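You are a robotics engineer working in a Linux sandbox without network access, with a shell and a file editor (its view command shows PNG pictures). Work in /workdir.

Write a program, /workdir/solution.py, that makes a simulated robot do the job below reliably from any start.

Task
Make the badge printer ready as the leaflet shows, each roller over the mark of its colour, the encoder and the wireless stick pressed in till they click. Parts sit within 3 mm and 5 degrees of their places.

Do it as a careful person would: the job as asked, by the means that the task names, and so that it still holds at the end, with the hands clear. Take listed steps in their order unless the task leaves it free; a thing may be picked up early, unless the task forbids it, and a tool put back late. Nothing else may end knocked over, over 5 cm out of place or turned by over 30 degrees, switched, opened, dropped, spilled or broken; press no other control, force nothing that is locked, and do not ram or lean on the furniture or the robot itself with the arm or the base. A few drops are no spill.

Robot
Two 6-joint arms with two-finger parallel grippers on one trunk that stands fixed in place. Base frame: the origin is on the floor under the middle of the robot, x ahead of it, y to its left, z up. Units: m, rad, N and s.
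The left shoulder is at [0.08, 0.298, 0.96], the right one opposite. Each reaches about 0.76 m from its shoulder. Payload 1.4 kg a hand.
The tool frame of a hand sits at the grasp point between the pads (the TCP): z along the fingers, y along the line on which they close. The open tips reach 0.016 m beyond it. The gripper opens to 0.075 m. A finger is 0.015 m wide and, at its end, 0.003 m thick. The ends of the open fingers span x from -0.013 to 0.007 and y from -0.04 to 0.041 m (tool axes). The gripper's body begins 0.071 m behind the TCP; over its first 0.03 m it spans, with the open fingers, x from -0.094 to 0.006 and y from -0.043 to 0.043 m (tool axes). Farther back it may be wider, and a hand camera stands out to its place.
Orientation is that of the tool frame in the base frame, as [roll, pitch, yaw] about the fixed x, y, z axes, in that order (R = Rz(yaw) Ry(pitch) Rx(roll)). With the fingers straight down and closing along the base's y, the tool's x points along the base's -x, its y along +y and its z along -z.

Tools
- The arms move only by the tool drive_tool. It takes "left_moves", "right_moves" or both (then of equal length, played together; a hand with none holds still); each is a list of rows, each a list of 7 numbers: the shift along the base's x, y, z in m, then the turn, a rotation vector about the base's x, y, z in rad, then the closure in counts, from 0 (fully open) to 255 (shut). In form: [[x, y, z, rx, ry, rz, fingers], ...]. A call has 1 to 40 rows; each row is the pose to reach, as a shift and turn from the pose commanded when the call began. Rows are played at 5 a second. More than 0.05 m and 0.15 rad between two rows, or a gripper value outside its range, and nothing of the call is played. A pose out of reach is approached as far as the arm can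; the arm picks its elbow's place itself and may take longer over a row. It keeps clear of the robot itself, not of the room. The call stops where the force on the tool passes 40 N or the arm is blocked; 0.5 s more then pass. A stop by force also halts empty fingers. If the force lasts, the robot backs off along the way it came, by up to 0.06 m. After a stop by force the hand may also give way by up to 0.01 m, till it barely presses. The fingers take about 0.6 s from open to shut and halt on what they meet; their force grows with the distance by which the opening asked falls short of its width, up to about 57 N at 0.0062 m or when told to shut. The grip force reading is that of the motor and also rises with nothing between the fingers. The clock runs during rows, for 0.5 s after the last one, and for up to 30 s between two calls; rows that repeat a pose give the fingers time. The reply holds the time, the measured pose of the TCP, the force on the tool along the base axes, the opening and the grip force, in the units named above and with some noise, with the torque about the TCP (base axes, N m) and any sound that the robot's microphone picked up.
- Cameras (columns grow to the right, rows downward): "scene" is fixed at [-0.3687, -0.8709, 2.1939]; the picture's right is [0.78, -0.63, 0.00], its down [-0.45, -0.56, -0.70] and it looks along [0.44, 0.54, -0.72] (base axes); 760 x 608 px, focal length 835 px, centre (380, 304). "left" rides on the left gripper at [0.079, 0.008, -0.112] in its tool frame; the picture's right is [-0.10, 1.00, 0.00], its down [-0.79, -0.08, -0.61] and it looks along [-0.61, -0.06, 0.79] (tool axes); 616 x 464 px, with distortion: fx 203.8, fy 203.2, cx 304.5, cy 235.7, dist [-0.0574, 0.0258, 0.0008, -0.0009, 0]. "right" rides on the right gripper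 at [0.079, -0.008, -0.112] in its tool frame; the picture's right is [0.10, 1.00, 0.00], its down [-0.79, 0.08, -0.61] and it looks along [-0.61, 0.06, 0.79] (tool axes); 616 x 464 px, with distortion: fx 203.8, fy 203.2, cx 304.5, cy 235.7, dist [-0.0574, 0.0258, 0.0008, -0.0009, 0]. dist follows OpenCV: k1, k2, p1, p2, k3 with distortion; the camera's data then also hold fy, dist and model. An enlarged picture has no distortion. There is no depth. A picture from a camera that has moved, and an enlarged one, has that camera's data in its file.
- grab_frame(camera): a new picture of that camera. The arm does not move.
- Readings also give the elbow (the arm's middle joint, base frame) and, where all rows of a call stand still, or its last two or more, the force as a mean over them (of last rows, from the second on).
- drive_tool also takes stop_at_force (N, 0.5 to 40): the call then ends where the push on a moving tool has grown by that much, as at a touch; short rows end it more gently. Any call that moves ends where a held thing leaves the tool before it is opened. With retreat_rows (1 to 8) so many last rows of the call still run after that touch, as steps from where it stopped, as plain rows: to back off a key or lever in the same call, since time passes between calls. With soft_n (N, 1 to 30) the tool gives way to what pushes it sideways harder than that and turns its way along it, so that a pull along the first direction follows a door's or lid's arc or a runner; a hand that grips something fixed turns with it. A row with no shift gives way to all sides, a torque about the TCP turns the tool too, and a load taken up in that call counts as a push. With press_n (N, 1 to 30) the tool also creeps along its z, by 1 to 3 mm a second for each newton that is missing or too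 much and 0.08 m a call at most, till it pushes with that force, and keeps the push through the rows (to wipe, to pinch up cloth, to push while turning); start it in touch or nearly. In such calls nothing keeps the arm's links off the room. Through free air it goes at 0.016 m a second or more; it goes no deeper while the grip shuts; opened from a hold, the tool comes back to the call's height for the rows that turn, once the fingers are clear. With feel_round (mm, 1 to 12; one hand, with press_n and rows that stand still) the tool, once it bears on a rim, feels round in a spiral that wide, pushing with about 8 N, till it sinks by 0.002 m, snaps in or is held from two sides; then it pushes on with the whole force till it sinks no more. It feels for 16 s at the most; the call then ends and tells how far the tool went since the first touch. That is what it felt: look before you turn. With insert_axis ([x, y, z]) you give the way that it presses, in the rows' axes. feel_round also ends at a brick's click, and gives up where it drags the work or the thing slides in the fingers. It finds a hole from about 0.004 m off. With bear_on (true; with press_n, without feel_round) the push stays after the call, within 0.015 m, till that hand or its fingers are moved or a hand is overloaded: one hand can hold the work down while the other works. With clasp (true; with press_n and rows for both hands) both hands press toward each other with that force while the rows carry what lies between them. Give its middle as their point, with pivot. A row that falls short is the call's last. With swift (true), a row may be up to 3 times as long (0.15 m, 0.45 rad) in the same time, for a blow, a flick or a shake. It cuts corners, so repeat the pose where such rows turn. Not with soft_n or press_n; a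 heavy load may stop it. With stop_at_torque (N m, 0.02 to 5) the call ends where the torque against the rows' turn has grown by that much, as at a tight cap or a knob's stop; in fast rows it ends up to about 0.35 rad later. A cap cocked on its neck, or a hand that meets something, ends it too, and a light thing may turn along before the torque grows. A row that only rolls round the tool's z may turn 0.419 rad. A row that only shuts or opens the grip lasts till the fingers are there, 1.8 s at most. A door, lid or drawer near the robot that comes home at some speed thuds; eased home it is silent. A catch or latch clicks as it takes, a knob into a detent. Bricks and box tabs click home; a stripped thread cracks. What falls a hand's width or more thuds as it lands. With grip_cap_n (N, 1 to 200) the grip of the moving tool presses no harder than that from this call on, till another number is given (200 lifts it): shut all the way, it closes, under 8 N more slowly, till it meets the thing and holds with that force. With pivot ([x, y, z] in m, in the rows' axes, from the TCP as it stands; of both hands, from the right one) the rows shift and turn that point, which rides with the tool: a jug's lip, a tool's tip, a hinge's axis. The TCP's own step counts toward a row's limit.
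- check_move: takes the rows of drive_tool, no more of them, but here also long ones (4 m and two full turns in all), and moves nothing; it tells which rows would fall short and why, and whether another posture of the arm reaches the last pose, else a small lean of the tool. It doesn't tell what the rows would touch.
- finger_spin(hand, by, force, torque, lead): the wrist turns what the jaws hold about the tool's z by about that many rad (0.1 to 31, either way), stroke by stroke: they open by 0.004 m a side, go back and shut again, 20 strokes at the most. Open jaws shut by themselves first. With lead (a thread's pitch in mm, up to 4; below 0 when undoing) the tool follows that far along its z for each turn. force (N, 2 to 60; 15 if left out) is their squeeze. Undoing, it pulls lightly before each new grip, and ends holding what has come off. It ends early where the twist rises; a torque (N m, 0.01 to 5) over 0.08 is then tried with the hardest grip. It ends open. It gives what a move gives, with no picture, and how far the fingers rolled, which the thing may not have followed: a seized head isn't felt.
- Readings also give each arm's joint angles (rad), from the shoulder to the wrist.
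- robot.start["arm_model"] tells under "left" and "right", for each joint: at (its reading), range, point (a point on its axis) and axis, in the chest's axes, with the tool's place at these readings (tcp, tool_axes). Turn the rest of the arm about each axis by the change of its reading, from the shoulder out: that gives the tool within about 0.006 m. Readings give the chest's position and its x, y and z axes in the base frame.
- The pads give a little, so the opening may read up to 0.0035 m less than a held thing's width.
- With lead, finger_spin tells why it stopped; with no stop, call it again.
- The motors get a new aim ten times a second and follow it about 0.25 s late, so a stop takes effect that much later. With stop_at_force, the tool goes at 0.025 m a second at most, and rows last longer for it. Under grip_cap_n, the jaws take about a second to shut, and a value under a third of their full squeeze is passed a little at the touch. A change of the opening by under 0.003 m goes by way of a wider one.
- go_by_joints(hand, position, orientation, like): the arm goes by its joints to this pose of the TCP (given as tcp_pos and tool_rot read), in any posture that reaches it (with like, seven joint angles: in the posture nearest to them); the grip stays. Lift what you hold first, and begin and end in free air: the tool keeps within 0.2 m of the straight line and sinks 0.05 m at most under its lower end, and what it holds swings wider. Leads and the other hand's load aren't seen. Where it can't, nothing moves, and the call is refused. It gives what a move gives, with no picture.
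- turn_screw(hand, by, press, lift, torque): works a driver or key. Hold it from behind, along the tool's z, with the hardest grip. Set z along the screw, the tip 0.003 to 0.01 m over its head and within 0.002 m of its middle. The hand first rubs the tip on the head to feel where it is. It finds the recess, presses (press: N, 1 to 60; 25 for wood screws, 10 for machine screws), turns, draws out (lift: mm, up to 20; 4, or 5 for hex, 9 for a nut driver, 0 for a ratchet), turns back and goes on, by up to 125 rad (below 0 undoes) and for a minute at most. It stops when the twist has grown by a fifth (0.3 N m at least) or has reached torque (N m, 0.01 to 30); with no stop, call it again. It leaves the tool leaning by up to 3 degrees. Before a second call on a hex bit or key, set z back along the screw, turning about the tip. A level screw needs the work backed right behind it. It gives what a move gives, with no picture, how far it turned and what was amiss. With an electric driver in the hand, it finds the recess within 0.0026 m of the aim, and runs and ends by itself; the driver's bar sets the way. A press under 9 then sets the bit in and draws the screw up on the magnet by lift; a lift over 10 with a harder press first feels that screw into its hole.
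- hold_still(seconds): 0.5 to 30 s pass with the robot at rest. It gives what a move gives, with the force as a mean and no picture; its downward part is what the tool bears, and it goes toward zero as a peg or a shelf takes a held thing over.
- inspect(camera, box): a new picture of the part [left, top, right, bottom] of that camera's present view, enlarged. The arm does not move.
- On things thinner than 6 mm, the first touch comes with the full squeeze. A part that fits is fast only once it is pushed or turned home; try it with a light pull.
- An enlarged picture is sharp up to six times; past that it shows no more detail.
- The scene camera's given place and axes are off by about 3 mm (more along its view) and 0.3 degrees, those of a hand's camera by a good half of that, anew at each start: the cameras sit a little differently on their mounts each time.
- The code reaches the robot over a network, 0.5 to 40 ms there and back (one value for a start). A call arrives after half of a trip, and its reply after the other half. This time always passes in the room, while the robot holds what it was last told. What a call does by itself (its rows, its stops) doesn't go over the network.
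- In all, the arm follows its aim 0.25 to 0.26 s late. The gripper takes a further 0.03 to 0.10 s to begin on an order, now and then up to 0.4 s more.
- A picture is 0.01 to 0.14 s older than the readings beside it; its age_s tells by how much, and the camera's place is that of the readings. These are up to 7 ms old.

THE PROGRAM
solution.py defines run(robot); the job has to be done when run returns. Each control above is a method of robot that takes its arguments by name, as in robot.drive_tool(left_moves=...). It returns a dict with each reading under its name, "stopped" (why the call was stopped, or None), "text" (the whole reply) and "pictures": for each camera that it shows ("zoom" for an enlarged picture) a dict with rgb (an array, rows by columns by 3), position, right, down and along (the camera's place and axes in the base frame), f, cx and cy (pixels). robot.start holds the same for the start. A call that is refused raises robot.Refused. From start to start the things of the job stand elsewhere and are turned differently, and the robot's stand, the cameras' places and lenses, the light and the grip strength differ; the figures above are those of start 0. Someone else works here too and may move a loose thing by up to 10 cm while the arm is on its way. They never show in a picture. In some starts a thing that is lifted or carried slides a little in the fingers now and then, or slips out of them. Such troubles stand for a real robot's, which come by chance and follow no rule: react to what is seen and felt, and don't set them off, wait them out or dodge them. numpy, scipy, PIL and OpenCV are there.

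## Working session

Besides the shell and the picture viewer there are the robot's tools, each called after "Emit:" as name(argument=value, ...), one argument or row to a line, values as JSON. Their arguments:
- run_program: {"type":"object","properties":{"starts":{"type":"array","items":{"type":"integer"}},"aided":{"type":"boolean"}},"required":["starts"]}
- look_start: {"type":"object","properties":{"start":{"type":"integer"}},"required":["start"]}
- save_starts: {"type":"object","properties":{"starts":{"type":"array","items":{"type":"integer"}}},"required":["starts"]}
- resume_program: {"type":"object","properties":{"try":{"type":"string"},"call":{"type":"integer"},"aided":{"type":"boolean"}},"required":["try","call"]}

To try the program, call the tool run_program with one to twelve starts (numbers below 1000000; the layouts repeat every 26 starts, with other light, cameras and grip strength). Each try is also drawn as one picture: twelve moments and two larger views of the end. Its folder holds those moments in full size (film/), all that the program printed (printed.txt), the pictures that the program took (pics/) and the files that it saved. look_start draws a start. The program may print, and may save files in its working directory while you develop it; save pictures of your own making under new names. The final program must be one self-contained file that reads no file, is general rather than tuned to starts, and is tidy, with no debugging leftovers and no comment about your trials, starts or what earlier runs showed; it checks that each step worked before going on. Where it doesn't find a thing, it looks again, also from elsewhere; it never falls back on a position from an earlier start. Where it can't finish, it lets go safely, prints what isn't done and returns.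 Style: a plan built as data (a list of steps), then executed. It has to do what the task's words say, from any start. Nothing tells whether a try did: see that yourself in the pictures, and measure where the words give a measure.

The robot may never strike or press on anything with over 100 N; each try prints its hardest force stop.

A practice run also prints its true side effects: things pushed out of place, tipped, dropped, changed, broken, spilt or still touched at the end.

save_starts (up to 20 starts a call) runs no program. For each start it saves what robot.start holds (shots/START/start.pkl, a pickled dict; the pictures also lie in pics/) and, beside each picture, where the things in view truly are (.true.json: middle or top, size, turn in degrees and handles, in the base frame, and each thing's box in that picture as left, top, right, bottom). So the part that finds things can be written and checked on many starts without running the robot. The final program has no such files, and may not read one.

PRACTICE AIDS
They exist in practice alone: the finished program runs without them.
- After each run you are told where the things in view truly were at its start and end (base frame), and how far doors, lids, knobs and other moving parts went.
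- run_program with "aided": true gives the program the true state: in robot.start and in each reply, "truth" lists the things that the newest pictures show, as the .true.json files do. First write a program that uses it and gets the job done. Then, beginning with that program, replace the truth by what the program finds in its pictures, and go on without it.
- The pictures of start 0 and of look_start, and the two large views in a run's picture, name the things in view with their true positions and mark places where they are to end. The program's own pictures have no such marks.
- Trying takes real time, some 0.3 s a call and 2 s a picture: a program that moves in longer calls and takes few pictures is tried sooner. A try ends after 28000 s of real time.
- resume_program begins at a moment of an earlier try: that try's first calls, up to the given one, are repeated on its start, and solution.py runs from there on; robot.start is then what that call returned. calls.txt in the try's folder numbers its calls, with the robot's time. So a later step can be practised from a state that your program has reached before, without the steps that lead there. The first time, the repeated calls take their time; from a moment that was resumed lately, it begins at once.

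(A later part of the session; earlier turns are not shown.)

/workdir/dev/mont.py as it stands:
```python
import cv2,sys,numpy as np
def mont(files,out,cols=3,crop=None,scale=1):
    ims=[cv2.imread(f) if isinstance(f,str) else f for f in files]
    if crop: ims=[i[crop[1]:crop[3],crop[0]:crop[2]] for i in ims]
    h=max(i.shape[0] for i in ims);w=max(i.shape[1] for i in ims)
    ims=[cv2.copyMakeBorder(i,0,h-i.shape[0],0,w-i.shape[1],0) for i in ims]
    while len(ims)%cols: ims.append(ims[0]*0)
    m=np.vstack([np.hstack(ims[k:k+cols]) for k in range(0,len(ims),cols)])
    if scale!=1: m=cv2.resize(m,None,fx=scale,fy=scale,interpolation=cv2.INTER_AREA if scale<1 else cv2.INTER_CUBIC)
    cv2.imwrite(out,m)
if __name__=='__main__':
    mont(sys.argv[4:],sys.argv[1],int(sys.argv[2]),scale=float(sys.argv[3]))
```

```bash
cd /workdir/dev; cat src/f_plan.py src/g_find.py
```

```text
# ---------------------------------------------------------------- choosing grasps

HALF_TURN = spin(2, np.pi)
LIFT = 0.035
DETOUR, AWKWARD = 2.5, 4.0
PICK_SPARES, PLACE_SPARES = (0.018, 0.012, 0.008), (0.009, 0.005, 0.003)


def awkwardness(arm, tools, lift):
    """The cost of the arm's postures at some poses of the tool, and of lifting it from there."""
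    cost = np.maximum(strain(arm.joints_for(tools)), strain(arm.joints_for(frame(UP * lift) @ tools)))
    steep, camera_low = -tools[..., 2, 2], -tools[..., 2, 0]
    return np.where(steep > 0.25, cost + 1.5 * (1 - steep) + 2 * np.clip(camera_low - 0.5, 0, None), np.inf)


def jaws(tools, skin):
    """Where the fingers of some tools would meet the skin of a part, along their y, and over what height."""
    local = carry_each(inv(tools).astype(np.float32), skin) / MM
    x, y, z = np.moveaxis(local, -1, 0)
    between = (z < FINGER[-1, 0] - 1) & (x < FINGER[-1, 2]) & (x > np.interp(z, FINGER[:, 0], FINGER[:, 1])) & (np.abs(y) < 38)
    faces = np.array([np.where(between, side * y, -99).max(1) for side in (1, -1)])
    return faces * MM


class Grasps:
    """Ways to hold a part: the tool's pose in the part's axes, the width held, that of the faces, and a cost."""

    def __init__(self, rows):
        self.tools, self.widths, self.least_widths, self.costs = (np.array(column) for column in zip(*rows))

    @classmethod
    def of(cls, part, askew):
        """The grasps with the pads flat on a part's faces and, if asked for, those that are slewed or banked."""
        tilts = spin(1, np.arange(-75, 76, 5) * DEG) @ np.diag([-1.0, 1, -1, 1]) @ frame(-PAD)
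        rows = []
        for point, axis, width, cost, skews in part.holds:
            squares = frame(point) @ spin(2, np.array([0, np.pi]) + (1 - axis) * np.pi / 2)[:, None]
            rows += [(tool, width, width, cost) for tool in (squares @ tilts).reshape(-1, 4, 4)]
            skin = askew and skews and part.shape.skin(point, 0.05)
            for slew, bank in skews if askew else ():
                tools = (squares @ spin(2, slew * DEG) @ spin(0, bank * DEG) @ tilts).reshape(-1, 4, 4)
                rows += [(tool @ frame((0, (a - b) / 2, 0)), max(round(a + b, 3), width) + 0.001, width,
                          cost + 0.6 + abs(slew) / 25 + abs(bank) / 10)
                         for tool, a, b in zip(tools, *jaws(tools, skin)) if 0.8 * width < a + b < FULL_GAP - 0.007]
        return cls(rows)


class Station:
    """A pose at which an arm takes or leaves a part, and what each grasp costs there; at a seat, how far the part falls."""

    def __init__(self, arm, part, grasps, pose, obstacles, spares, cost=0.0, drop=None):
        self.arm, self.grasps, self.pose, self.spares, self.drop = arm, grasps, pose, spares, drop
        self.obstacles = obstacles + [(part.shape, pose)] * (spares is PICK_SPARES)
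        self.costs = cost + awkwardness(arm, pose @ grasps.tools, LIFT if drop is None else part.guide + 0.012 - drop)
        self.gaps = np.zeros(len(self.costs))

    def examine(self, chosen):
        """Adds the cost of crowding to some grasps, and settles how wide their fingers open."""
        chosen = chosen[(self.gaps[chosen] == 0) & np.isfinite(self.costs[chosen])]
        for width in set(self.grasps.widths[chosen]):
            some = chosen[self.grasps.widths[chosen] == width]
            gaps = np.minimum(width + np.array(self.spares), FULL_GAP)
            joints = self.arm.joints_for(self.pose @ self.grasps.tools[some])
            shares = np.array([self.arm.room(joints, gap, self.obstacles) for gap in gaps])
            tried = np.where(shares > 0.25, 4 * (1 - shares) ** 2, np.inf) + 0.15 * np.arange(len(gaps))[:, None]
            self.costs[some] += tried.min(0)
            self.gaps[some] = gaps[tried.argmin(0)]


class Move:
    """One carrying of a part between two stations, with the grasp that suits both best."""

    def __init__(self, source, target, bound=np.inf):
        self.source, self.target, self.arm, grasps = source, target, source.arm, source.grasps
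        while True:
            costs = grasps.costs + source.costs + target.costs
            order = np.argsort(costs)[:20]
            best, self.cost = order[0], costs[order[0]]
            if self.cost >= bound:
                self.cost = np.inf
                break
            if source.gaps[best] and target.gaps[best]:
                break
            order = order[costs[order] < bound]
            source.examine(order)
            target.examine(order[np.isfinite(source.costs[order])])
        self.grasp, self.gap = grasps.tools[best], source.gaps[best]
        self.width, self.least_width = grasps.widths[best], grasps.least_widths[best]


def best_move(sources, targets, bound=np.inf):
    best = None
    for source in sources:
        for target in targets:
            if target.arm is source.arm:
                move = Move(source, target, bound)
                if move.cost < bound:
                    best, bound = move, move.cost
    return best


def seat_stations(arms, part, grasps, obstacles):
    """The part at its seat, either way round, or a little above to be let fall into it."""
    return [Station(arm, part, grasps, shifted(part.seat() @ flip, UP * drop), obstacles, PLACE_SPARES, 0.3 * rank, drop)
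            for rank, drop in enumerate(part.drops) for arm in arms for flip in (np.eye(4), HALF_TURN)]


def free_spots(part, things, ground):
    """Poses among some points known to be on the table where a part can be set down."""
    hull = cv2.convexHull(ground.astype(np.float32))
    low, high = part.shape.low, part.shape.high
    places = [(x, y) for x in np.arange(ground[:, 0].min(), ground[:, 0].max(), 0.025)
              for y in np.arange(ground[:, 1].min(), ground[:, 1].max(), 0.025)
              if cv2.pointPolygonTest(hull, (x, y), True) > 0.6 * norm(high[:2])]
    poses = np.array([flat(x, y, TABLE - low[2], yaw) for x, y in places for yaw in np.arange(8) * np.pi / 8])
    outline = np.array([(x, y, low[2] + 0.002) for x in np.linspace(low[0], high[0], 5) for y in np.linspace(low[1], high[1], 9)])
    blocks = [(thing.block, shifted(thing.pose, UP)) for thing in things if thing is not part]
    return poses[room(carry_each(poses, outline) + UP, 0.0, 0.018, blocks) >= 1]


def plan_move(part, arms, things, ground):
    """The best move toward the seat: straight there, or to a spot on the table for a new grasp."""
    obstacles = [(thing.shape, thing.pose) for thing in things if thing is not part]
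    best, bound = None, np.inf
    for askew in (False, True):
        grasps = Grasps.of(part, askew)
        sources = [Station(arm, part, grasps, part.pose, obstacles, PICK_SPARES) for arm in arms]
        seats = seat_stations(arms, part, grasps, obstacles)
        best = best_move(sources, seats, bound) or best
        bound = best.cost if best else np.inf
        if bound > DETOUR + 0.5:
            best = detour(part, grasps, sources, seats, obstacles, free_spots(part, things, ground), bound) or best
        bound = best.cost if best else np.inf
        if bound < AWKWARD:
            break
    return best


def detour(part, grasps, sources, seats, obstacles, spots, bound):
    """The best move to one of some spots from which the part can go on to its seat; its cost is that of both."""
    def hope(stations):
        least = np.full(len(spots), np.inf)
        for arm in dict.fromkeys(station.arm for station in stations):
            own = [station for station in stations if station.arm is arm]
            for station in own:
                station.examine(np.argsort(grasps.costs + station.costs)[:1500])
            costs = grasps.costs + np.min([np.where(station.gaps, station.costs, np.inf) for station in own], 0)
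            for k in np.argsort(costs)[:60]:
                if np.isfinite(costs[k]):
                    least = np.minimum(least, costs[k] + awkwardness(arm, spots @ grasps.tools[k], LIFT))
        return least

    extra = DETOUR + 0.5 * norm(spots[:, :3, 3] - part.pose[:3, 3], axis=1)
    hopes, best = extra + hope(sources) + hope(seats), None
    for n in np.argsort(hopes)[:40]:
        if hopes[n] >= bound:
            break
        there = best_move(sources, [Station(source.arm, part, grasps, spots[n], obstacles, PLACE_SPARES)
                                    for source in sources], bound - extra[n])
        onward = there and best_move([Station(source.arm, part, grasps, spots[n], obstacles, PICK_SPARES)
                                      for source in sources], seats, bound - extra[n] - there.cost)
        if onward:
            best = there
            best.cost = bound = extra[n] + there.cost + onward.cost
    return best


def plan_release(arm, things, ground, wanted, to_seat):
    """Where an arm can best leave a part as it holds it: at the seat if asked to, or else on the table near a pose."""
    part, grasps = arm.held, Grasps([(inv(arm.hold), arm.gap, arm.gap, 0.0)])
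    obstacles = [(thing.shape, thing.pose) for thing in things if thing is not part]

    def best(stations):
        for station in stations:
            station.examine(np.zeros(1, int))
        return min((station for station in stations if np.isfinite(station.costs[0])), key=lambda s: s.costs[0], default=None)

    station = to_seat and best(seat_stations([arm], part, grasps, obstacles))
    if station:
        return station
    spots = free_spots(part, things, ground)
    spots = np.r_[spots, spots @ HALF_TURN]
    costs = 10 * norm(spots[:, :2, 3] - wanted[:2, 3], axis=1) + norm(spots[:, :2, 0] - wanted[:2, 0], axis=1) * 4
    order = np.argsort(costs + awkwardness(arm, spots @ grasps.tools[0], LIFT))[:150]
    return best([Station(arm, part, grasps, spots[n], obstacles, PLACE_SPARES, costs[n]) for n in order])


# ---------------------------------------------------------------- finding things

CELL, CELLS = 1.5 * MM, 440


def rectangles(view, height, half, paints, covered, count=3):
    """The likeliest poses of a level rectangle of some paints at some height, outside some shapes."""
    colours = cv2.GaussianBlur(view.soft, (0, 0), 0.9)
    tints = tint(colours) - view.grey
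    like = np.max([likeness(tints, PAINT_NAMES.index(paint), 0.55) for paint in paints], 0).astype(np.float32)
    for shape, pose in covered:
        pixels, depth = view.project(carry(pose, shape.corners))
        if np.sum(depth > 0.03) > 2:
            cv2.fillConvexPoly(like, cv2.convexHull(pixels[depth > 0.03].astype(np.int32)), 0)
    like[[0, -1]] = like[:, [0, -1]] = 0
    layers = np.dstack([np.log(colours + 6), like])
    eye, along = view.pose[:3, 3], view.rays(view.size[None] / 2)[0]
    middle = eye + along * (eye[2] - height) / max(-along[2], 0.6)
    lens = np.array([[view.f, 0, view.centre[0]], [0, view.f, view.centre[1]], [0, 0, 1]])
    grid = np.array([[CELL, 0, -CELL * CELLS / 2], [0, CELL, -CELL * CELLS / 2], [0, 0, 0], [0, 0, 1]])
    sides = np.round(np.array(half) / CELL).astype(int)
    slack, found = 3 + 2 * (sides.max() > 22), []
    for yaw in np.linspace(0, np.pi / 2, 9 + sides.max() // 5, endpoint=False):
        plane = flat(*middle[:2], height, yaw) @ grid
        top = cv2.warpPerspective(layers, lens @ (inv(view.pose) @ plane)[:3], (CELLS, CELLS),
                                  flags=cv2.INTER_LINEAR | cv2.WARP_INVERSE_MAP, borderMode=cv2.BORDER_REPLICATE)
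        across, down = (cv2.transform(cv2.Sobel(top, -1, *order) ** 2, np.array([[1.0, 1, 1, 0]])) for order in ((1, 0), (0, 1)))
        upright = cv2.dilate(across / (across + 8 * down + 0.12), np.ones((1, slack)))
        level = cv2.dilate(down / (down + 8 * across + 0.12), np.ones((slack, 1)))
        for quarter, (a, b) in enumerate((sides, sides[::-1])):
            walls, floors = cv2.blur(upright, (1, 2 * b - 1)) + 0.1, cv2.blur(level, (2 * a - 1, 1)) + 0.1
            score = np.roll(walls, a, 1) * np.roll(walls, -a, 1) * np.roll(floors, b, 0) * np.roll(floors, -b, 0)
            score = np.sqrt(score) * cv2.blur(top[..., 3], (2 * a - 1, 2 * b - 1)) ** 2
            for _ in range(count):
                _, best, _, (u, v) = cv2.minMaxLoc(score)
                cv2.circle(score, (u, v), int(min(a, b)), 0, -1)
                found.append((best, flat(*(plane @ (u, v, 1))[:3], yaw + quarter * np.pi / 2)))
    chosen = []
    for score, pose in sorted(found, key=lambda option: -option[0]):
        steps = [offset(other, pose) for _, other in chosen]
        if score > 0.08 and all(norm(step[:2]) > min(half) or abs(np.sin(step[5])) > 0.5 for step in steps):
            chosen.append((score, pose))
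            if len(chosen) == count:
                break
    return chosen


def guesses(view, shape, faces, covered):
    """Poses at which a shape may stand on the table in a view, each with its promise from 0 to 1."""
    lopsided = any(centre[1] for centre, _, _ in faces)
    for centre, half, paints in faces:
        for score, pose in rectangles(view, TABLE - shape.low[2] + centre[2], half, paints, covered):
            for flip in (np.eye(4), HALF_TURN)[:1 + lopsided]:
                yield min(score / 0.55, 1) ** 0.4, pose @ flip @ frame(-centre)


def limits(across, along, height, tilt, yaw):
    return np.array([across * MM, along * MM, height * MM, tilt * DEG, tilt * DEG, yaw * DEG])


def level_doubt(mm, degrees):
    """The doubt about something that stands on the table."""
    return np.diag(limits(mm, mm, 0.3, 0.1, degrees) ** 2)


def clash(thing, pose, other):
    """Whether a thing at some pose would stand where another does."""
    relative = inv(other.pose) @ pose
    return any(shape.gap(carry(step, np.r_[points, points / 2] * (1, 1, 0)) * (1, 1, 0) + (0, 0, shape.middle[2])).min() < -0.004
               for shape, step, points in ((other.block, relative, thing.outline), (thing.block, inv(relative), other.outline)))


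DOUBTFUL, FAIR, SURE = 0.33, 0.45, 0.55
UNSEEN, SURPRISE = level_doubt(40, 30), spread(3.5, 0.6)
# The things that are easiest to tell come first, and are then kept out of the search for the others.
SEARCH_ORDER = ["roller rest", "ribbon cassette", "hood", "stick stand", "card weight", "encoder", "feed roller",
                "cleaning roller", "wireless stick", "hopper lid", "hopper", "card stack", "catcher"]
# Rounds of looking: for the left and the right hand x, y, z, and yaw and tilt in degrees. The first two cover the table.
LOOKOUTS = [
    [(0.49, 0.42, 1.05, 0, 35), (0.49, -0.14, 1.05, 0, 35)],
    [(0.36, 0.42, 1.02, 0, 14), (0.36, -0.14, 1.02, 0, 14)],
    [(0.52, 0.22, 1.0, -10, 26), (0.48, -0.36, 1.0, -10, 26)],
    [(0.47, 0.56, 1.0, 15, 26), (0.47, -0.02, 1.0, 15, 26)],
    [(0.36, 0.26, 0.98, 0, 14), (0.34, -0.34, 0.98, 0, 14)],
    [(0.33, 0.56, 0.98, 15, 14), (0.33, 0.0, 0.98, 15, 14)],
]
WHOLE, HALVES = [108, 10, 508, 310], ([50, 30, 350, 255], [266, 30, 566, 255])


class Bench:
    """The arms, the things on the table, and all that has to do with seeing them."""

    def __init__(self, robot):
        self.belief = Belief()
        self.arms = [Arm(robot, name, self.belief) for name in SIDES]
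        self.printer, self.leaflet = make_printer(), make_leaflet()
        self.parts = {part.name: part for part in make_parts(self.printer)}
        self.holders = make_holders(self.parts)
        self.stock = [self.printer, self.leaflet, *self.holders, *self.parts.values()]
        self.fitted, self.ground = [], None

    def things(self, but=None):
        return [thing for thing in self.stock if thing.pose is not None and thing is not but]

    def scene(self, *but):
        return [(thing.shape, thing.pose) for thing in self.things() if thing not in but]

    def blocks(self, but=None):
        return [(thing.shape if thing is self.leaflet else thing.block, thing.pose) for thing in self.things(but)]

    def holder_of(self, part):
        return next((holder for holder in self.holders if part in holder.load), None)

    def loose(self):
        """The things that stand on the table by themselves, in the order of the search."""
        return sorted((thing for thing in self.stock[2:] if thing not in self.fitted and not self.holder_of(thing)),
                      key=lambda thing: SEARCH_ORDER.index(thing.name))

    def put(self, thing, pose, doubt, carrier=None):
        thing.pose = pose
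        self.belief.renew(thing, doubt)
        if carrier:
            self.belief.tie(thing, carrier)

    def forget(self, thing):
        for each in (thing, *thing.load):
            each.pose, each.merit = None, 0.0

    def observe(self, arm, view, thing):
        """Takes in what a picture from an arm's present pose tells about a thing; gives the merit of that."""
        view.pose = arm.tool @ arm.mount
        shape, others = thing.loaded()[0], self.scene(thing, *thing.load) + arm.body()
        doubt = self.belief.doubt(arm, thing.pose, thing)
        fit = align([view], shape, thing.pose, doubt, others)
        if 0 < fit.quality < 0.55:
            to_thing = adjoint(inv(thing.pose) @ arm.tool)
            wider = align([view], shape, thing.pose, doubt + to_thing @ SURPRISE @ to_thing.T, others)
            if wider.quality > max(fit.quality + 0.1, 0.35) and wider.count > 6:
                self.belief.fade(arm, 1.0, np.pad(SURPRISE, (0, 6)))
                fit = wider
        if fit.quality < 0.3 or fit.count < 6:
            return 0.0
        self.belief.learn(arm, thing, fit)
        return fit.merit

    def sightings(self, arm, view, thing):
        """The places in a view where a thing may be, each as merit, guess and fit."""
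        view.pose = arm.tool @ arm.mount
        shape, faces = thing.loaded()
        sure = [(other.shape, other.pose) for other in self.things(thing)
                if (self.holder_of(other) or other).merit >= SURE and other not in thing.load]
        for promise, guess in guesses(view, shape, faces, sure + arm.body()[:1]):
            ray, rough = unit(carry(inv(guess), view.pose[:3, 3])), np.diag([0, 0, 0, 0, 0, (4 * DEG) ** -2])
            rough[:3, :3] = (np.eye(3) - np.outer(ray, ray)) / (4 * MM) ** 2
            fit = align([view], shape, guess, inv(inv(self.belief.doubt(arm, guess) + UNSEEN) + rough), sure + arm.body())
            yield promise * fit.merit, guess, fit

    def search(self, views, thing, least):
        """Takes the best sighting of a thing, if that is better than the last and than any other at its place."""
        options = [(*sighting, arm, view) for arm, view in views for sighting in self.sightings(arm, view, thing)]
        for merit, guess, fit, arm, view in sorted(options, key=lambda option: -option[0]):
            rivals = [other for other in [self.printer] + self.loose()
                      if other is not thing and other.pose is not None and clash(thing, fit.pose, other)]
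            if merit > max([least, thing.merit] + [other.merit + (other is self.printer) for other in rivals]):
                for other in rivals:
                    self.forget(other)
                self.put(thing, guess, UNSEEN)
                self.belief.learn(arm, thing, fit)
                for part, place in thing.load.items():
                    self.put(part, thing.pose @ frame(place), level_doubt(1, 1), thing)
                thing.merit = max(merit, *[self.observe(*other, thing) for other in views if other[1] is not view])
                return

    def search_leaflet(self, views):
        """Tries the leaflet at places behind the printer."""
        for arm, view in views:
            view.pose = arm.tool @ arm.mount
        others = self.scene(self.leaflet) + [piece for arm in self.arms for piece in arm.body()]
        fit = max((align([view for _, view in views], self.leaflet.shape, self.printer.pose @ flat(x, y, 0, yaw * DEG),
                         level_doubt(20, 4) + spread(1, 0.3), others)
                   for x, y, yaw in product((0.19, 0.24, 0.29), (-0.1, -0.05, 0, 0.05, 0.1), (-7, 7))),
                  key=lambda fit: fit.quality * fit.count)
        merit = fit.quality * fit.count / (fit.count + 15)
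        if merit > self.leaflet.merit:
            self.put(self.leaflet, fit.pose, level_doubt(1, 0.1), self.printer)
            self.leaflet.merit = merit

    def study(self, views):
        """Looks in pictures from the arms' present poses for what is known, and then for all that is not sure."""
        for thing in [self.printer] + self.loose():
            if thing.pose is not None:
                thing.merit = max(thing.merit, *[self.observe(arm, view, thing) for arm, view in views])
        if self.printer.merit < SURE:
            self.search(views, self.printer, FAIR)
        if self.printer.pose is None:
            return
        self.printer.merit = 1.0
        if self.leaflet.merit < FAIR:
            self.search_leaflet(views)
        for least in (SURE, DOUBTFUL):
            for thing in self.loose():
                if thing.merit < SURE:
                    self.search(views, thing, least)

    def look_round(self, lookouts):
        goals = {arm: frame(place, hand_rotation(yaw * DEG, tilt * DEG)) for arm, (*place, yaw, tilt) in zip(self.arms, lookouts)}
        for arm in sorted(self.arms, key=lambda arm: arm.side * (arm.tool[1, 3] - goals[arm][1, 3])):
            if arm.grey is None:
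                arm.go_to(goals[arm])
                arm.grey = arm.picture(WHOLE).grey
                arm.find_fingers()
                arm.set_fingers(0)
            else:
                arm.opening = 0
                arm.travel(goals[arm], self.blocks())
        self.study([(arm, arm.picture(half)) for arm in self.arms for half in HALVES])

    def survey(self):
        """Looks from one place after another until all that is needed has been found."""
        for thing in self.loose():
            thing.merit = min(thing.merit, FAIR)
        for count, lookouts in enumerate(LOOKOUTS + LOOKOUTS[:2]):
            self.look_round(lookouts)
            needed = [self.printer] + [thing for thing in self.loose() if thing.load or thing not in self.holders]
            if count and all(thing.merit >= FAIR for thing in needed):
                break
        missing = [thing.name for thing in needed if thing.pose is None]
        if missing:
            raise Stuck("not found: " + ", ".join(missing))
        if self.ground is None:
            self.ground = np.concatenate([carry(thing.pose, thing.block.corners)[:, :2] for thing in self.things()])
```

```bash
cd /workdir/dev; cat src/h_job.py; cat devlog.py; cat mk.sh
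```

```text
# ---------------------------------------------------------------- doing the job

def grip_doubt(along, across, pitch, other):
    """The doubt about a part between the pads, in the tool's axes."""
    return np.diag(np.r_[np.array([along, across, along]) * MM, np.array([other, pitch, other]) * DEG] ** 2)


JUST_GRIPPED, FIRM, SLID = grip_doubt(1.5, 0.8, 2, 1.2), grip_doubt(0.3, 0.2, 0.5, 0.3), grip_doubt(4, 0.8, 7, 1.2)
ASKEW = grip_doubt(7, 1.5, 12, 5)
HOVER, NUDGE, ENTRIES, TURNS = 0.006, 5.0, 16, 14
SPOTS = np.array(list(product(np.linspace(-4, 4, 21) * MM, repeat=2)))
IN_PLACE = limits(2.8, 2.8, 2.5, 3.5, 3.5)


def caught(misses, catch):
    """The chance that guides catch a part that seems to miss them by some shifts."""
    return 1 / (1 + np.sum((misses / catch) ** 4, -1))


def half_turns(seat, pose):
    return HALF_TURN if (inv(seat) @ pose)[0, 0] < 0 else np.eye(4)


class Job(Bench):
    """Takes the parts to their seats, and makes up for what goes wrong on the way."""

    # -- looking

    def observe_held(self, arm, view):
        """Measures how a part lies in the fingers; it counts as slid only if that fits clearly better."""
        part, view.pose = arm.held, arm.tool @ arm.mount
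        to_part = adjoint(inv(arm.hold) @ frame(PAD))
        fits = [align([view], part.shape, part.pose, to_part @ doubt @ to_part.T, self.scene(part) + arm.body())
                for doubt in (arm.hold_doubt, SLID, ASKEW)]
        fit = fits[np.argmax([fit.quality - odds for fit, odds in zip(fits, (0, 0.08, 0.16))])]
        if fit.quality > 0.27:
            arm.hold, arm.hold_doubt = inv(arm.tool) @ fit.pose, FIRM
            arm.correct(0)
        return fit.quality > 0.27

    def look_at_held(self, arm):
        """Makes sure that a part is still in the hand; where it is too thin to be felt, by sight."""
        seen = self.observe_held(arm, arm.picture_of(carry(arm.held.pose, arm.held.block.corners), 25))
        if arm.gap < 0.5 * arm.grip or (not seen and arm.grip < 4 * MM):
            raise Lost("it slipped out of the fingers")

    def look_at(self, arm, part):
        size = np.sqrt(np.diag(self.belief.doubt(arm, part.pose, part))[:3].max())
        view = arm.picture_of(carry(part.pose, part.block.corners), 14 + 3000 * size)
        return self.observe(arm, view, part)

    def look_for(self, arm, part):
        """Makes sure that a part is where it was, or finds it close by."""
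        merit, thing, before = self.look_at(arm, part), self.holder_of(part) or part, part.pose
        if merit < SURE and thing.pose[2, 3] < TABLE + 0.02:
            view = arm.picture(WHOLE)
            thing.merit = self.observe(arm, view, thing) + 0.1
            self.search([(arm, view)], thing, FAIR)
        if norm((part.pose - before)[:2, 3]) > 0.015 or abs(np.sin(heading(inv(before) @ part.pose))) > 0.15:
            raise Trouble("it has been moved")
        if not merit:
            raise Lost("it is not where it was")
        part.pose = part.pose @ half_turns(before, part.pose)

    def look_at_seat(self, arm, part):
        around = part.block.corners + np.sign(part.block.corners - part.block.middle) * (0.03, 0.03, 0)
        view = arm.picture_of(np.r_[carry(part.seat(), around), carry(part.pose, part.block.corners)], 6)
        if arm.held:
            self.observe_held(arm, view)
        for thing in [self.printer] + [other for other in self.fitted if other.shape.high[2] > 0.04]:
            self.observe(arm, view, thing)
        return view

    def is_seated(self, arm, part):
        """Looks at a part that has been let go at its seat; where it seems amiss, also from higher up."""
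        home = part.seat() @ half_turns(part.seat(), part.pose)
        amiss = 0
        for rise in (0.04, 0.025, 0.025):
            arm.glide(shifted(arm.tool, UP * rise))
            self.put(part, home, spread(0.6, 0.7), part.base)
            view = self.look_at_seat(arm, part)
            doubt, others = self.belief.doubt(arm, home, part), self.scene(part) + arm.body()
            near, far = (align([view], part.shape, part.pose, doubt + more, others) for more in (0, spread(5, 6)))
            fit = far if far.quality > near.quality + 0.07 else near
            if fit.merit > 0.25:
                if fit is far:
                    self.put(part, part.pose, spread(5, 6), part.base)
                self.belief.learn(arm, part, fit)
                if np.all(np.abs(offset(part.seat() @ half_turns(part.seat(), home), part.pose)) < IN_PLACE):
                    return True
                amiss += 1
                if amiss == 2:
                    return False
        return not amiss

    # -- handling

    def pick(self, part, move):
        arm = move.arm
        for other in self.arms:
            if other is not arm:
                other.fold(self.blocks())
        tips = carry(part.pose @ move.grasp, fingers(0).corners)[:, 2].min()
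        clear = carry(part.pose, part.shape.corners)[:, 2].max() - tips + 0.008
        arm.opening = move.gap
        arm.travel(shifted(part.pose @ move.grasp, UP * (clear + 0.035)), self.blocks())
        pads, fine = frame(PAD), np.diag(1 / limits(2, 1.2, 1.5, 2, 2))
        self.look_for(arm, part)
        arm.glide(shifted(part.pose @ move.grasp, UP * clear))
        self.look_at(arm, part)
        arm.settle(shifted(part.pose @ move.grasp, UP * clear) @ pads, pads, fine / 2)
        arm.glide(part.pose @ move.grasp)
        arm.settle(part.pose @ move.grasp @ pads, pads, fine)
        arm.set_fingers(0)
        if not move.least_width - 0.005 < arm.gap < move.width + 0.003:
            raise Lost("the fingers missed it")
        arm.held, arm.hold, arm.grip = part, inv(move.grasp), arm.gap
        arm.hold_doubt = JUST_GRIPPED if move.width == move.least_width else ASKEW
        for holder in self.holders:
            holder.load.pop(part, None)
        arm.glide(shifted(arm.tool, UP * LIFT))

    def line_up(self, arm, part, gate):
        """Brings a part, by sight, to where a turn of the shoulder alone takes it down through a pose."""
        across = 0.4 * part.catch
        sizes = np.r_[across, across, 3 * MM, 1.7 * DEG, 1.7 * DEG, np.clip(across / norm(part.shape.high[:2]), 0.4 * DEG, 2 * DEG)]
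        for left in range(4, -1, -1):
            self.look_at_seat(arm, part)
            dip = arm.motions(arm.hold)[:, 1]
            shear = np.eye(6) - np.outer(dip / dip[2] * (1, 1, 0, 1, 1, 1), np.eye(6)[2])
            goal, measure = gate() @ nudge(dip / dip[2] * HOVER), shear / sizes[:, None]
            if not left or norm(measure @ offset(part.pose, goal)) < 1.3:
                return dip
            arm.settle(goal, arm.hold, measure, 3)

    def lower(self, arm, part, goal, beyond):
        """Lowers a part in short steps until it is down or goes no further; tells the height that is left."""
        urge, height = np.zeros(6), part.pose[2, 3] - goal[2, 3]
        while height > 0.0015:
            way, step = goal[:2, 3] - part.pose[:2, 3], min(height + beyond, 0.009)
            short = arm.follow(arm.line(arm.tool, shifted(arm.tool, np.r_[way, -step])), 0.004, urge=urge)
            before, height = height, part.pose[2, 3] - goal[2, 3]
            if before - height < 0.0012:
                break
            urge += 0.5 * short
        return height

    def press(self, arm, force):
        arm.follow(arm.line(arm.tool, shifted(arm.tool, -UP * 0.002)), 0.008, -UP * force)

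    def push_home(self, arm, part, goal, beyond):
        """Takes a part down to a pose, with a push where it catches or has to click; tells whether it got there."""
        if part.click:
            for force in (part.click, 1.4 * part.click):
                self.press(arm, force)
                if "snap" in arm.heard or part.pose[2, 3] - goal[2, 3] > part.guide - 0.002:
                    break
            return "snap" in arm.heard
        height = self.lower(arm, part, goal, beyond)
        while height > 0.0025:
            self.press(arm, NUDGE)
            before, height = height, self.lower(arm, part, goal, beyond)
            if before - height < 0.002:
                break
        self.look_at_seat(arm, part)
        return part.pose[2, 3] - goal[2, 3] < min(0.003, part.guide / 2)

    def insert(self, arm, part, station):
        """Tries to enter a part into its guides, each time where they are then likeliest to be."""
        flip = half_turns(part.seat(), station.pose)
        drop = station.drop * (not part.click)
        level, spot, odds = part.guide, np.zeros(2), np.exp(-norm(SPOTS, axis=1) / 0.0007)

        def goal(height):
            return part.seat() @ frame((*spot, height)) @ flip

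        arm.heard = ""
        arm.travel(goal(level + 0.025) @ inv(arm.hold), self.blocks(part))
        self.look_at_seat(arm, part)
        for _ in range(ENTRIES):
            arm.glide(goal(level + HOVER) @ inv(arm.hold))
            dip = self.line_up(arm, part, lambda: goal(level))
            depth = part.pose[2, 3] - goal(level - 0.004)[2, 3]
            arm.follow(np.array([arm.joints, arm.joints - np.eye(6)[1] * depth / dip[2]]), 0.004)
            tried = carry(inv(part.seat()), part.pose[:3, 3])[:2]
            if self.push_home(arm, part, goal(drop), 0.002 * (drop == 0)):
                return
            height = part.pose[2, 3] - part.seat()[2, 3]
            level = part.guide if height > part.guide - 0.008 else height
            odds *= 1 - 0.6 * caught(SPOTS - tried, part.catch)
            spot = SPOTS[np.argmax(caught(SPOTS[:, None] - SPOTS, part.catch) @ odds)]
            arm.glide(shifted(arm.tool, UP * (level + HOVER + 0.004 - height)))
        raise Trouble("it does not go in")

    def release(self, arm, station):
        arm.held = None
        arm.set_fingers(station.gaps[0])

    def seat(self, arm, part, station):
        self.insert(arm, part, station)
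        self.release(arm, station)
        if not self.is_seated(arm, part) and not part.click:
            raise Trouble("it does not sit right")
        self.fitted.append(part)

    def set_down(self, arm, part, station):
        arm.travel(shifted(station.pose, UP * 0.025) @ inv(arm.hold), self.blocks(part))
        self.look_at_held(arm)
        arm.glide(shifted(station.pose, UP * 0.008) @ inv(arm.hold))
        self.lower(arm, part, station.pose, 0.003)
        self.release(arm, station)
        self.put(part, station.pose, level_doubt(4, 4))
        arm.glide(shifted(arm.tool, UP * 0.04))
        if not self.look_at(arm, part):
            raise Lost("it did not stay where it was put")

    def deliver(self, arm, wanted, to_seat):
        """Leaves a part at its seat, if asked to and the way it is held allows that, or else near a wanted pose."""
        part = arm.held
        self.look_at_held(arm)
        station = plan_release(arm, self.things(), self.ground, wanted, to_seat)
        if station is None:
            raise Stuck("there is no place to put it")
        (self.set_down if station.drop is None else self.seat)(arm, part, station)

    def advance(self, part):
        """Does the next thing that brings a part nearer to its seat."""
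        holding = [arm for arm in self.arms if arm.held]
        if holding:
            self.deliver(holding[0], part.pose, False)
        elif part.pose is None:
            self.survey()
        else:
            move = plan_move(part, self.arms, self.things(), self.ground)
            if move is None:
                raise Stuck("no grasp reaches it")
            self.pick(part, move)
            self.deliver(move.arm, move.target.pose, move.target.drop is not None)

    def lose(self, part):
        """Frees the fingers and gives up the place of a part; at first its holder's too, which may have been moved."""
        for arm in self.arms:
            arm.held = None
            if arm.opening == 0 and arm.gap > 1 * MM:
                arm.set_fingers(min(arm.gap + 0.01, FULL_GAP))
        holder = self.holder_of(part)
        part.losses += 1
        if holder and part.losses > 1:
            del holder.load[part]
        self.forget(self.holder_of(part) or part)

    # -- the steps of the plan

    def fit(self, name):
        part = self.parts[name]
        for _ in range(TURNS):
            try:
                self.advance(part)
            except Trouble as trouble:
                print(f"{name}: {trouble}")
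                if isinstance(trouble, Lost):
                    self.lose(part)
            if part in self.fitted:
                return
        raise Stuck("too many attempts have failed")

    def withdraw(self):
        """Lets go of what is still held, on the table, and takes both hands away."""
        for arm in self.arms:
            with suppress(Trouble, Stuck):
                if arm.held:
                    self.deliver(arm, arm.held.pose, False)
            with suppress(Trouble):
                arm.fold(self.blocks())


PLAN = [
    ("find the printer and its parts", Job.survey),
    ("lay the red feed roller over the red mark", Job.fit, "feed roller"),
    ("lay the blue cleaning roller over the blue mark", Job.fit, "cleaning roller"),
    ("press the encoder in till it clicks", Job.fit, "encoder"),
    ("put the ribbon cassette in", Job.fit, "ribbon cassette"),
    ("put the hood on", Job.fit, "hood"),
    ("stand the hopper in its place", Job.fit, "hopper"),
    ("put the blank cards into the hopper", Job.fit, "card stack"),
    ("lay the weight on the cards", Job.fit, "card weight"),
    ("put the lid on the hopper", Job.fit, "hopper lid"),
    ("stand the catcher in its place", Job.fit, "catcher"),
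    ("press the wireless stick in till it clicks", Job.fit, "wireless stick"),
]


def run(robot):
    job = Job(robot)
    for done, (_, action, *arguments) in enumerate(PLAN):
        try:
            action(job, *arguments)
        except (Trouble, Stuck) as trouble:
            print(f"Stopped: {trouble}. Not done: " + "; ".join(words for words, *_ in PLAN[done:]))
            break
    else:
        print("The printer is ready.")
    job.withdraw()

# ======== development only
import pickle, time, traceback, sys
np.set_printoptions(precision=2,suppress=True,linewidth=200)
_out=open('log.txt','w'); say=print
def log(*a): say(*a,file=_out,flush=True)
def print(*a): log('SAY',*a); say('t%d'%LOG['time'],str(a[0])[:110])
SC=np.r_[[1/MM]*3,[1/DEG]*3]
LOG=dict(n=0,fits=[],moves=[],calls=0,time=0,rounds=[])
def f6(v): return '['+' '.join('%.1f'%x for x in v)+']'
def wrap(cls,name,after):
    old=getattr(cls,name)
    def new(self,*a,**k):
        r=old(self,*a,**k); after(self,r,*a,**k); return r
    setattr(cls,name,new)
wrap(Job,'__init__',lambda s,r,robot: LOG.update(job=s))
def _pic(self,r,box): LOG['n']+=1; r.n=LOG['n']
wrap(Arm,'picture',_pic)
_align=align
def align(views,shape,prior,cov,others=(),**k):
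    fit=_align(views,shape,prior,cov,others,**k)
    who=sys._getframe(1); who=(who.f_back if who.f_code.co_name.startswith('<') else who).f_code.co_name
    if who in ('sightings','search_leaflet','max'): return fit
    job=LOG['job']; names={id(t.shape):t.name for t in job.stock}; names[id(HAND_BODY)]='body'
    for g in range(77): names[id(fingers(g))]=g
    nm=names.get(id(shape)) or next((h.name for h in job.holders if shape.solids[0] is h.shape.solids[0]),'?'); n=getattr(views[0],'n',0)
    if fit.count: log('    pic%d %s q%.2f n%d d%s sd%s'%(n,nm,fit.quality,fit.count,f6(offset(prior,fit.pose)*SC),f6(np.sqrt(np.diag(cov))*SC)))
    LOG['fits'].append(dict(n=n,name=nm,who=who,cam=views[0].pose,grey=views[0].grey,prior=prior,cov=cov,others=[(names.get(id(s)),T) for s,T in others],pose=fit.pose,q=fit.quality))
    return fit
def _study(self,r,views):
    log('ROUND',[v.n for a,v in views],' '.join('%s%.2f'%(t.name.split()[-1][:4],t.merit) for t in self.stock if t.merit and t not in self.fitted))
    LOG['rounds'].append(dict(views=[dict(n=v.n,arm=a.name,cam=a.tool@a.mount,tool=a.tool,grey=a.grey,motors=a.motors,mount=a.mount) for a,v in views],poses={t.name:t.pose for t in self.things()}))
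wrap(Bench,'study',_study)
wrap(Bench,'survey',lambda s,r: log('FOUND',', '.join('%s %s'%(t.name,f6([*t.pose[:2,3]/MM,heading(t.pose)/DEG])) for t in s.things())))
_follow=Arm.follow
def follow(self,route,pace,push=None,urge=0.0):
    free=pace!=.004
    q0=self.joints.copy(); sag=self.sag.copy(); st=self.sticking.copy(); r=_follow(self,route,pace,push,urge)
    T=self.frames(route[-1])[-1]; way=np.sign(route[-1]-route[-2])
    LOG['moves'].append(dict(arm=self.name,q0=q0,want=route[-1],got=self.joints.copy(),motors=self.motors.copy(),way=way,sag=sag,st=st,free=free,pace=pace,held=self.held and self.held.name,n=LOG['n']))
    log('  %s p%d%s dq%s miss%s mm%s gap%.1f t%.0f c%d'%(self.name[0],pace/MM,'' if push is None else ' push%d'%-push[2],f6((route[-1]-q0)/DEG),f6((self.joints-route[-1])/DEG),f6((self.tool[:3,3]-T[:3,3])/MM),self.gap/MM,LOG['time'],LOG['calls']),
          'REL'+f6(offset(self.held.seat(),self.held.pose)*SC) if self.held and norm(self.held.pose[:2,3]-self.held.seat()[:2,3])<.03 else '')
    return r
Arm.follow=follow
def _call(self,reply,control,**k):
    LOG['calls']+=1; LOG['time']=reply.get('time',LOG['time'])
    x=[l for l in reply.get('text','').split('\n') if not l.startswith(('left','right','time','chest','stops so far'))]
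    if control!='inspect' and (x or reply.get('stopped')): log('   !!',x)
wrap(Arm,'call',_call)
wrap(Arm,'set_fingers',lambda s,r,o: log('  fingers %.1f -> %.1f'%(o/MM,s.gap/MM)))
_plan=plan_move
def plan_move(part,*a):
    t0=time.time(); m=_plan(part,*a)
    if m is None: log('PLAN',part.name,'none'); return m
    d=lambda st: 'tilt%d q%s'%(np.arccos(-(st.pose@m.grasp)[2,2])/DEG+.5,np.round(m.arm.joints_for(st.pose@m.grasp)/DEG).astype(int))
    sk=' skew%d/%d'%((np.arctan2(m.grasp[1,1],m.grasp[0,1])/DEG+45.5)%90-45,round(np.arcsin(m.grasp[2,1])/DEG)) if m.width!=m.least_width else ''
    log('PLAN',part.name,m.arm.name,'cost%.1f w%d gap %d%s'%(m.cost,m.width/MM+.5,m.gap/MM,sk),d(m.source),'->',d(m.target),'to',f6(m.target.pose[:3,3]*1000),'c%d'%LOG['calls'],'%.1fs'%(time.time()-t0))
    return m
_rel=plan_release
def plan_release(arm,*a):
    s=_rel(arm,*a); log('RELEASE',s and 'cost%.1f gap%d drop%s at%s'%(s.costs[0],s.gaps[0]/MM,s.drop,f6([*s.pose[:2,3]/MM,heading(s.pose)/DEG])),'wanted',f6([*a[2][:2,3]/MM,heading(a[2])/DEG]))
    if a[3] and (s is None or s.drop is None): say('t%d'%LOG['time'],'regrasp',arm.held.name)
    return s
def _seated(self,r,arm,part):
    T=part.seat()@half_turns(part.seat(),part.pose); d=offset(T,part.pose)*SC; log('DONE',part.name,r,f6(d),'t%d'%LOG['time'])
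wrap(Job,'is_seated',_seated)
_run=run
def run(robot):
    try: _run(robot)
    except Exception: say(traceback.format_exc()[-600:])
    finally: pickle.dump({k:v for k,v in LOG.items() if k!='job'},open('log.pkl','wb'))
#!/bin/bash
# usage: mk.sh extra.py...
cd /workdir/dev
python - "$@" <<'P'
import sys,glob,json
s=''.join(open(f).read() for f in sorted(glob.glob('src/*.py')))
for f in sys.argv[1:]:
    if f=='aided.py':
        L={int(k):{n:[*e['centre'][:2],e['yaw']] for n,e in v.items()} for k,v in json.load(open('layouts.json')).items()}
        L[4].update({'badge printer':[.58,.13,-90],'stick stand':L[4]['wireless stick']}); L[8]['badge printer']=[.53,.18,-90]
        s+='\nLAY='+repr(L)+'\n'
    s+='\n'+open(f).read()
open('../solution.py','w').write(s); compile(s,'s','exec')
P
```

```bash
cd /workdir/runs; ls | tail -20; ls 017_start4; grep -v "^    pic" 017_start4/log.txt | grep -n "PLAN\|RELEASE\|DONE\|SAY\|!!\|FOUND\|ROUND" | cut -c1-230 | head -90
```

```text
009_start8
010_start16
011_start1
012_start0
012_start2
012_start5
012_start9
013_start2
014_start2
015_start0
015_start5
015_start9
016_start1
016_start12
016_start14
016_start4
017_start1
017_start12
017_start14
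017_start4
calls.txt
film
film.png
log.pkl
log.txt
pics
printed.txt
solution.py
3:ROUND [5, 6, 7, 8] prin1.00 leaf0.69 enco0.57 hood0.74 hopp0.52 catc0.71
6:ROUND [9, 10, 11, 12] prin1.00 leaf0.69 rest0.64 stan0.68 enco0.57 cass0.67 hood0.75 hopp0.75 stac0.54 weig0.72 lid0.49 catc0.71
7:PLAN feed roller left cost2.6 w22 gap 39 tilt25 q[ -4  19 125  14   4   4] -> tilt25 q[-16  58  42  59  -5 -16] to [591.4 153.0 810.0] c20 0.0s
14:RELEASE cost1.5 gap29 dropNone at[456.8 146.1 0.0] wanted [591.4 153.0 -0.6]
20:PLAN feed roller left cost2.0 w22 gap 39 tilt25 q[-22  38  95  26  -7 -22] -> tilt25 q[-15  57  45  57  -5 -16] to [590.3 153.1 810.1] c37 0.1s
26:RELEASE cost1.5 gap29 dropNone at[456.8 146.1 0.0] wanted [590.3 153.1 -0.6]
32:PLAN feed roller left cost2.0 w22 gap 39 tilt25 q[-22  38  95  27  -8 -23] -> tilt25 q[-15  56  45  57  -5 -16] to [590.3 153.2 810.1] c53 0.1s
38:RELEASE cost1.7 gap29 drop0.0 at[590.4 153.2 -0.6] wanted [590.3 153.2 -0.6]
50:DONE feed roller True [0.4 0.1 0.4 -0.0 0.0 0.3] t153
51:PLAN cleaning roller left cost1.7 w16 gap 34 tilt30 q[  7  19 127   7  10  13] -> tilt30 q[-21  56  47  52  -9 -21] to [590.5 101.2 810.3] c79 0.0s
57:RELEASE cost0.6 gap17 drop0.0 at[590.6 101.0 -0.8] wanted [590.5 101.2 -0.8]
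68:DONE cleaning roller True [0.4 -0.9 0.6 0.0 0.0 0.1] t197
69:PLAN encoder left cost1.5 w18 gap 36 tilt30 q[ 9 55 62 36  1 -2] -> tilt30 q[-19  53  50  51  -7 -18] to [591.0 126.7 800.4] c103 0.0s
74:   !! ['stopped in row 11 (left hand): the held thing left the tool; the commanded pose is now the measured one']
75:SAY encoder: it slipped out of the fingers
78:ROUND [47, 48, 49, 50] prin1.00 leaf0.69 rest0.45 stan0.45 enco0.66 cass0.45 hood0.80 hopp0.53 stac0.45 weig0.45 lid0.45 catc0.72
81:ROUND [51, 52, 53, 54] prin1.00 leaf0.69 rest0.72 stan0.69 enco0.66 cass0.63 hood0.85 hopp0.82 stac0.56 weig0.71 lid0.51 catc0.72
82:FOUND printer [588.9 128.8 -0.6], leaflet [851.7 63.6 2.3], roller rest [381.9 295.6 -11.0], stick stand [473.1 -4.7 17.7], feed roller [589.7 154.7 -0.2], cleaning roller [589.1 101.7 -0.5], encoder [602.5 375.4 16.4], ribbon 
83:PLAN encoder left cost1.5 w18 gap 36 tilt30 q[  8  56  59  37  -3 -10] -> tilt30 q[-19  53  50  51  -8 -18] to [589.0 128.7 801.4] c123 0.0s
91:RELEASE cost0.8 gap19 drop0.003 at[589.0 128.6 -0.6] wanted [589.0 128.7 -0.6]
97:   !! ['heard: snap']
101:DONE encoder True [0.1 0.2 0.2 -0.2 -0.1 0.4] t285
102:PLAN ribbon cassette left cost2.3 w29 gap 47 tilt25 q[34 48 72 58 26 78] -> tilt25 q[-13  49  49  60  -4 -14] to [589.1 128.4 828.4] c145 0.1s
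108:RELEASE cost1.5 gap38 drop0.0 at[589.1 128.3 179.4] wanted [589.1 128.4 179.4]
121:DONE ribbon cassette True [-1.0 0.0 -0.0 -0.1 0.1 0.3] t335
122:PLAN hood left cost3.8 w14 gap 32 tilt30 q[21 55 49 50  8 10] -> tilt30 q[ 16  52  53  58 -22 -50] to [556.8 471.1 740.0] c170 0.4s
128:RELEASE cost0.2 gap22 dropNone at[556.8 471.1 157.5] wanted [556.8 471.1 157.5]
136:PLAN hood left cost0.9 w56 gap 74 tilt35 q[25 48 62 47 27 40] -> tilt35 q[-19  45  55  49  -9 -18] to [588.3 128.3 798.5] c187 0.0s
146:RELEASE cost0.4 gap64 drop0.0 at[588.4 128.5 179.5] wanted [588.3 128.3 179.5]
158:DONE hood True [-0.3 -0.1 -0.4 -0.1 -0.1 0.0] t421
159:PLAN hopper right cost1.5 w2 gap 19 tilt35 q[16 46 72 52 34 70] -> tilt35 q[29 54 45 49 16 22] to [587.1 -2.5 798.3] c215 0.0s
166:RELEASE cost0.5 gap10 drop0.0 at[586.9 -2.9 179.5] wanted [587.1 -2.5 179.5]
177:DONE hopper True [-0.3 -0.4 -0.2 0.3 0.1 -0.2] t469
178:PLAN card stack right cost5.1 w63 gap 75 skew-17/-5 tilt45 q[ 22  27 123   3  38  41] -> tilt45 q[ 24  53  47  43 -29 -43] to [587.4 -2.3 837.2] c240 16.8s
185:RELEASE cost3.3 gap64 drop0.036000000000000004 at[587.3 -2.3 179.3] wanted [587.4 -2.3 179.3]
205:DONE card stack True [-0.3 1.2 1.2 1.1 -0.4 0.1] t552
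206:PLAN card weight right cost2.1 w28 gap 46 tilt45 q[  8  51  73  65  44 100] -> tilt45 q[36 53 51 36 24 24] to [587.4 -2.3 821.4] c277 0.0s
216:RELEASE cost0.8 gap36 drop0.0 at[587.4 -2.3 179.5] wanted [587.4 -2.3 179.5]
217:   !! ['heard: thud', 'stopped in row 10 (right hand): the held thing left the tool; the commanded pose is now the measured one']
218:SAY card weight: it slipped out of the fingers
221:ROUND [107, 108, 109, 110] prin1.00 leaf0.69 rest0.45 stan0.45 lid0.45 catc0.72
224:ROUND [111, 112, 113, 114] prin1.00 leaf0.69 rest0.75 stan0.68 weig0.70 lid0.47 catc0.72
225:FOUND printer [588.1 128.5 -0.5], leaflet [851.0 63.8 2.4], roller rest [381.3 295.0 -10.9], stick stand [472.9 -5.3 17.8], feed roller [588.9 154.4 -0.1], cleaning roller [588.4 101.4 -0.4], encoder [588.4 128.6 -0.0], ribbon
226:PLAN card weight right cost2.1 w28 gap 46 tilt45 q[ 8 52 70 66 44 99] -> tilt45 q[35 53 51 36 24 24] to [587.5 -2.1 821.7] c304 0.0s
241:RELEASE cost0.8 gap36 drop0.0 at[587.4 -2.2 179.5] wanted [587.5 -2.1 179.5]
557:SAY card weight: it does not go in
558:RELEASE None wanted [588.7 2.3 178.7]
559:SAY Stopped: there is no place to put it. Not done: lay the weight on the cards; put the lid on the hopper; stand the catcher in its place; press the wireless stick in till it clicks
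560:RELEASE None wanted [588.8 2.2 178.7]
561:   !! ['heard: thud', 'stopped in row 16 (right hand): the held thing left the tool; the commanded pose is now the measured one']
```

```bash
cd /workdir/dev; cat rv.py; cat sim.py; cat lib.py | head -60
```

```text
# review of a run: python rv.py RUN pic[:name] ...
from lib import *
def shapes():
    pr=make_printer(); ps=make_parts(pr); S={t.name:t.shape for t in [pr,make_leaflet()]+ps+make_holders({p.name:p for p in ps})}; S['body']=HAND_BODY
    for g in range(77): S[g]=fingers(g)
    return S
SH=shapes()
def rundir(r): return sorted(glob.glob('/workdir/runs/%s*'%r))[0]
def load(r):
    d=rundir(r); L=pickle.load(open(d+'/log.pkl','rb')); L['pics']=sorted(glob.glob(d+'/pics/*_zoom.png')); return L
def view_of(L,f): return View(loadpic(L['pics'][f['n']-1]),f['cam'],f.get('grey'))
def others_of(f): return [(SH[n],T) for n,T in f['others'] if n in SH]
if __name__=='__main__':
    L=load(sys.argv[1]); ims=[]
    for a in sys.argv[2:]:
        n=int(a.rstrip('r')); fs=[f for f in L['fits'] if f['n']==n]
        if not fs or a.endswith('r'): ims.append(cv2.imread(L['pics'][n-1])); continue
        v=view_of(L,fs[0]); im=np.clip(v.rgb[...,::-1]*(200/np.percentile(v.rgb,97)),0,255).astype(np.uint8).copy()
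        for i,f in enumerate(fs):
            s=Strokes(View(loadpic(L['pics'][n-1]),f['cam'],f.get('grey')),SH[f['name']],f['pose'],others_of(f))
            for p,t,l in zip(s.at,s.tangent,s.length):
                cv2.line(im,tuple(int(x) for x in (p-t*l*.25)*16),tuple(int(x) for x in (p+t*l*.25)*16),[(0,255,0),(255,0,255),(0,255,255),(255,255,0)][i%4],1,cv2.LINE_AA,4)
        cv2.putText(im,a,(4,16),0,.6,(255,255,255),2); ims.append(im)
    ims=[cv2.resize(i,(616,462)) for i in ims]
    while len(ims)%2 and len(ims)>1: ims.append(ims[0]*0)
    cv2.imwrite('ov.png',np.vstack([np.hstack(ims[i:i+2]) for i in range(0,len(ims),2)]))
from lib import *
D=os.path.dirname(os.path.abspath(__file__)) if '__file__' in globals() else '.'
LAY={int(k):v for k,v in json.load(open('/workdir/dev/layouts.json')).items()}
LAY[4].update({'badge printer':dict(centre=[0.58,0.13,.79],yaw=-90),'stick stand':dict(LAY[4]['wireless stick'])})
LAY[8].update({'badge printer':dict(centre=[0.53,0.18,.79],yaw=-90)})
LF={int(k):v for k,v in json.load(open('/workdir/dev/leaflets.json')).items()}
NAMES={'feed roller':'feed roller','cleaning roller':'cleaning roller','encoder':'card encoder','ribbon cassette':'ribbon cassette','hood':'printer hood','hopper':'card hopper','card stack':'blank card stack','card weight':'card weight','hopper lid':'hopper lid','catcher':'card catcher','wireless stick':'wireless stick','printer':'badge printer','roller rest':'roller rest','stick stand':'stick stand'}
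class R:
    def __init__(s,n): s.start=pickle.load(open('/workdir/shots/%d/start.pkl'%n,'rb'))
def world(s):
    L=LAY[s%26]; b=Bench(R(s))
    for t in b.stock:
        if t.name=='leaflet': x,y,a=LF[s%26]; t.pose=b.printer.pose@flat(x*MM,y*MM,0,a*DEG); continue
        e=L[NAMES[t.name]]; c=e['centre']
        t.pose=flat(c[0],c[1],{'feed roller':.757,'cleaning roller':.757,'wireless stick':.75}.get(t.name,.74),(e['yaw']+90)*DEG)
    b.ground=np.concatenate([carry(t.pose,t.block.corners)[:,:2] for t in b.things()])
    return b
def descr(m,pose):
    T=pose@m.grasp; q=postures(m.arm.side,T)
    return 't%d/b%d'%(np.arccos(-T[2,2])/DEG+.5,q[2]/DEG)
if __name__=='__main__':
  for s in [int(a) for a in sys.argv[1:]] or range(20):
    b=world(s); t0=time.time(); out=[]
    for p in b.parts.values():
        seat=p.seat(); o=p.name.split()[-1][:4]+':'
        for leg in range(3):
            m=plan_move(p,b.arms,b.things(),b.ground)
            if m is None: o+='FAIL'; break
            p.pose=m.target.pose; seated=norm(p.pose[:2,3]-seat[:2,3])<.002; drop=p.pose[2,3]-seat[2,3] if seated else 0
            o+='%s%.1f w%d %s>%s'%(m.arm.name[0].upper(),m.cost,m.width/MM+.5,descr(m,m.source.pose),descr(m,m.target.pose))+(' d%d'%(drop/MM+.5) if drop>1e-4 else '')+(' skew%d/%d'%((np.arctan2(m.grasp[1,1],m.grasp[0,1])/DEG+45.5)%90-45,round(np.arcsin(m.grasp[2,1])/DEG)) if m.width!=m.least_width else '')
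            if seated: break
            o+=' + '
        if m is None or m.cost>3.5 or leg: out.append(o)
        p.pose=seat
    print(s,'P(%.2f,%.2f)'%tuple(b.printer.pose[:2,3]),'%.0fs'%(time.time()-t0),' | '.join(out),flush=True)
import glob,json,pickle,os,sys,time
_d=os.path.dirname(os.path.abspath(__file__))
for _f in sorted(glob.glob(_d+'/src/*.py')): exec(compile(open(_f).read(),_f,'exec'))
from mont import mont
np.set_printoptions(precision=2,suppress=True,linewidth=170)
def loadpic(path):
    p=json.load(open(path[:-4]+'.json')); p['rgb']=cv2.imread(path)[...,::-1].copy(); return p
def draw(view,items,others=(),k=1,gain=1.0,col=None):
    im=np.clip(view.rgb[...,::-1]*gain,0,255).astype(np.uint8)
    im=cv2.resize(im,None,fx=k,fy=k,interpolation=cv2.INTER_CUBIC)
    for i,(sh,T) in enumerate(items):
        s=Strokes(view,sh,T,[x for j,x in enumerate(items) if j!=i]+list(others))
        for a,t,l in zip(s.at,s.tangent,s.length):
            p=((a-t*l*.25+.5)*k-.5)*16;q=((a+t*l*.25+.5)*k-.5)*16
            cv2.line(im,tuple(int(x) for x in p),tuple(int(x) for x in q),col or [(0,255,0),(255,0,255),(0,255,255),(255,255,0)][i%4],1,cv2.LINE_AA,4)
    return im
```

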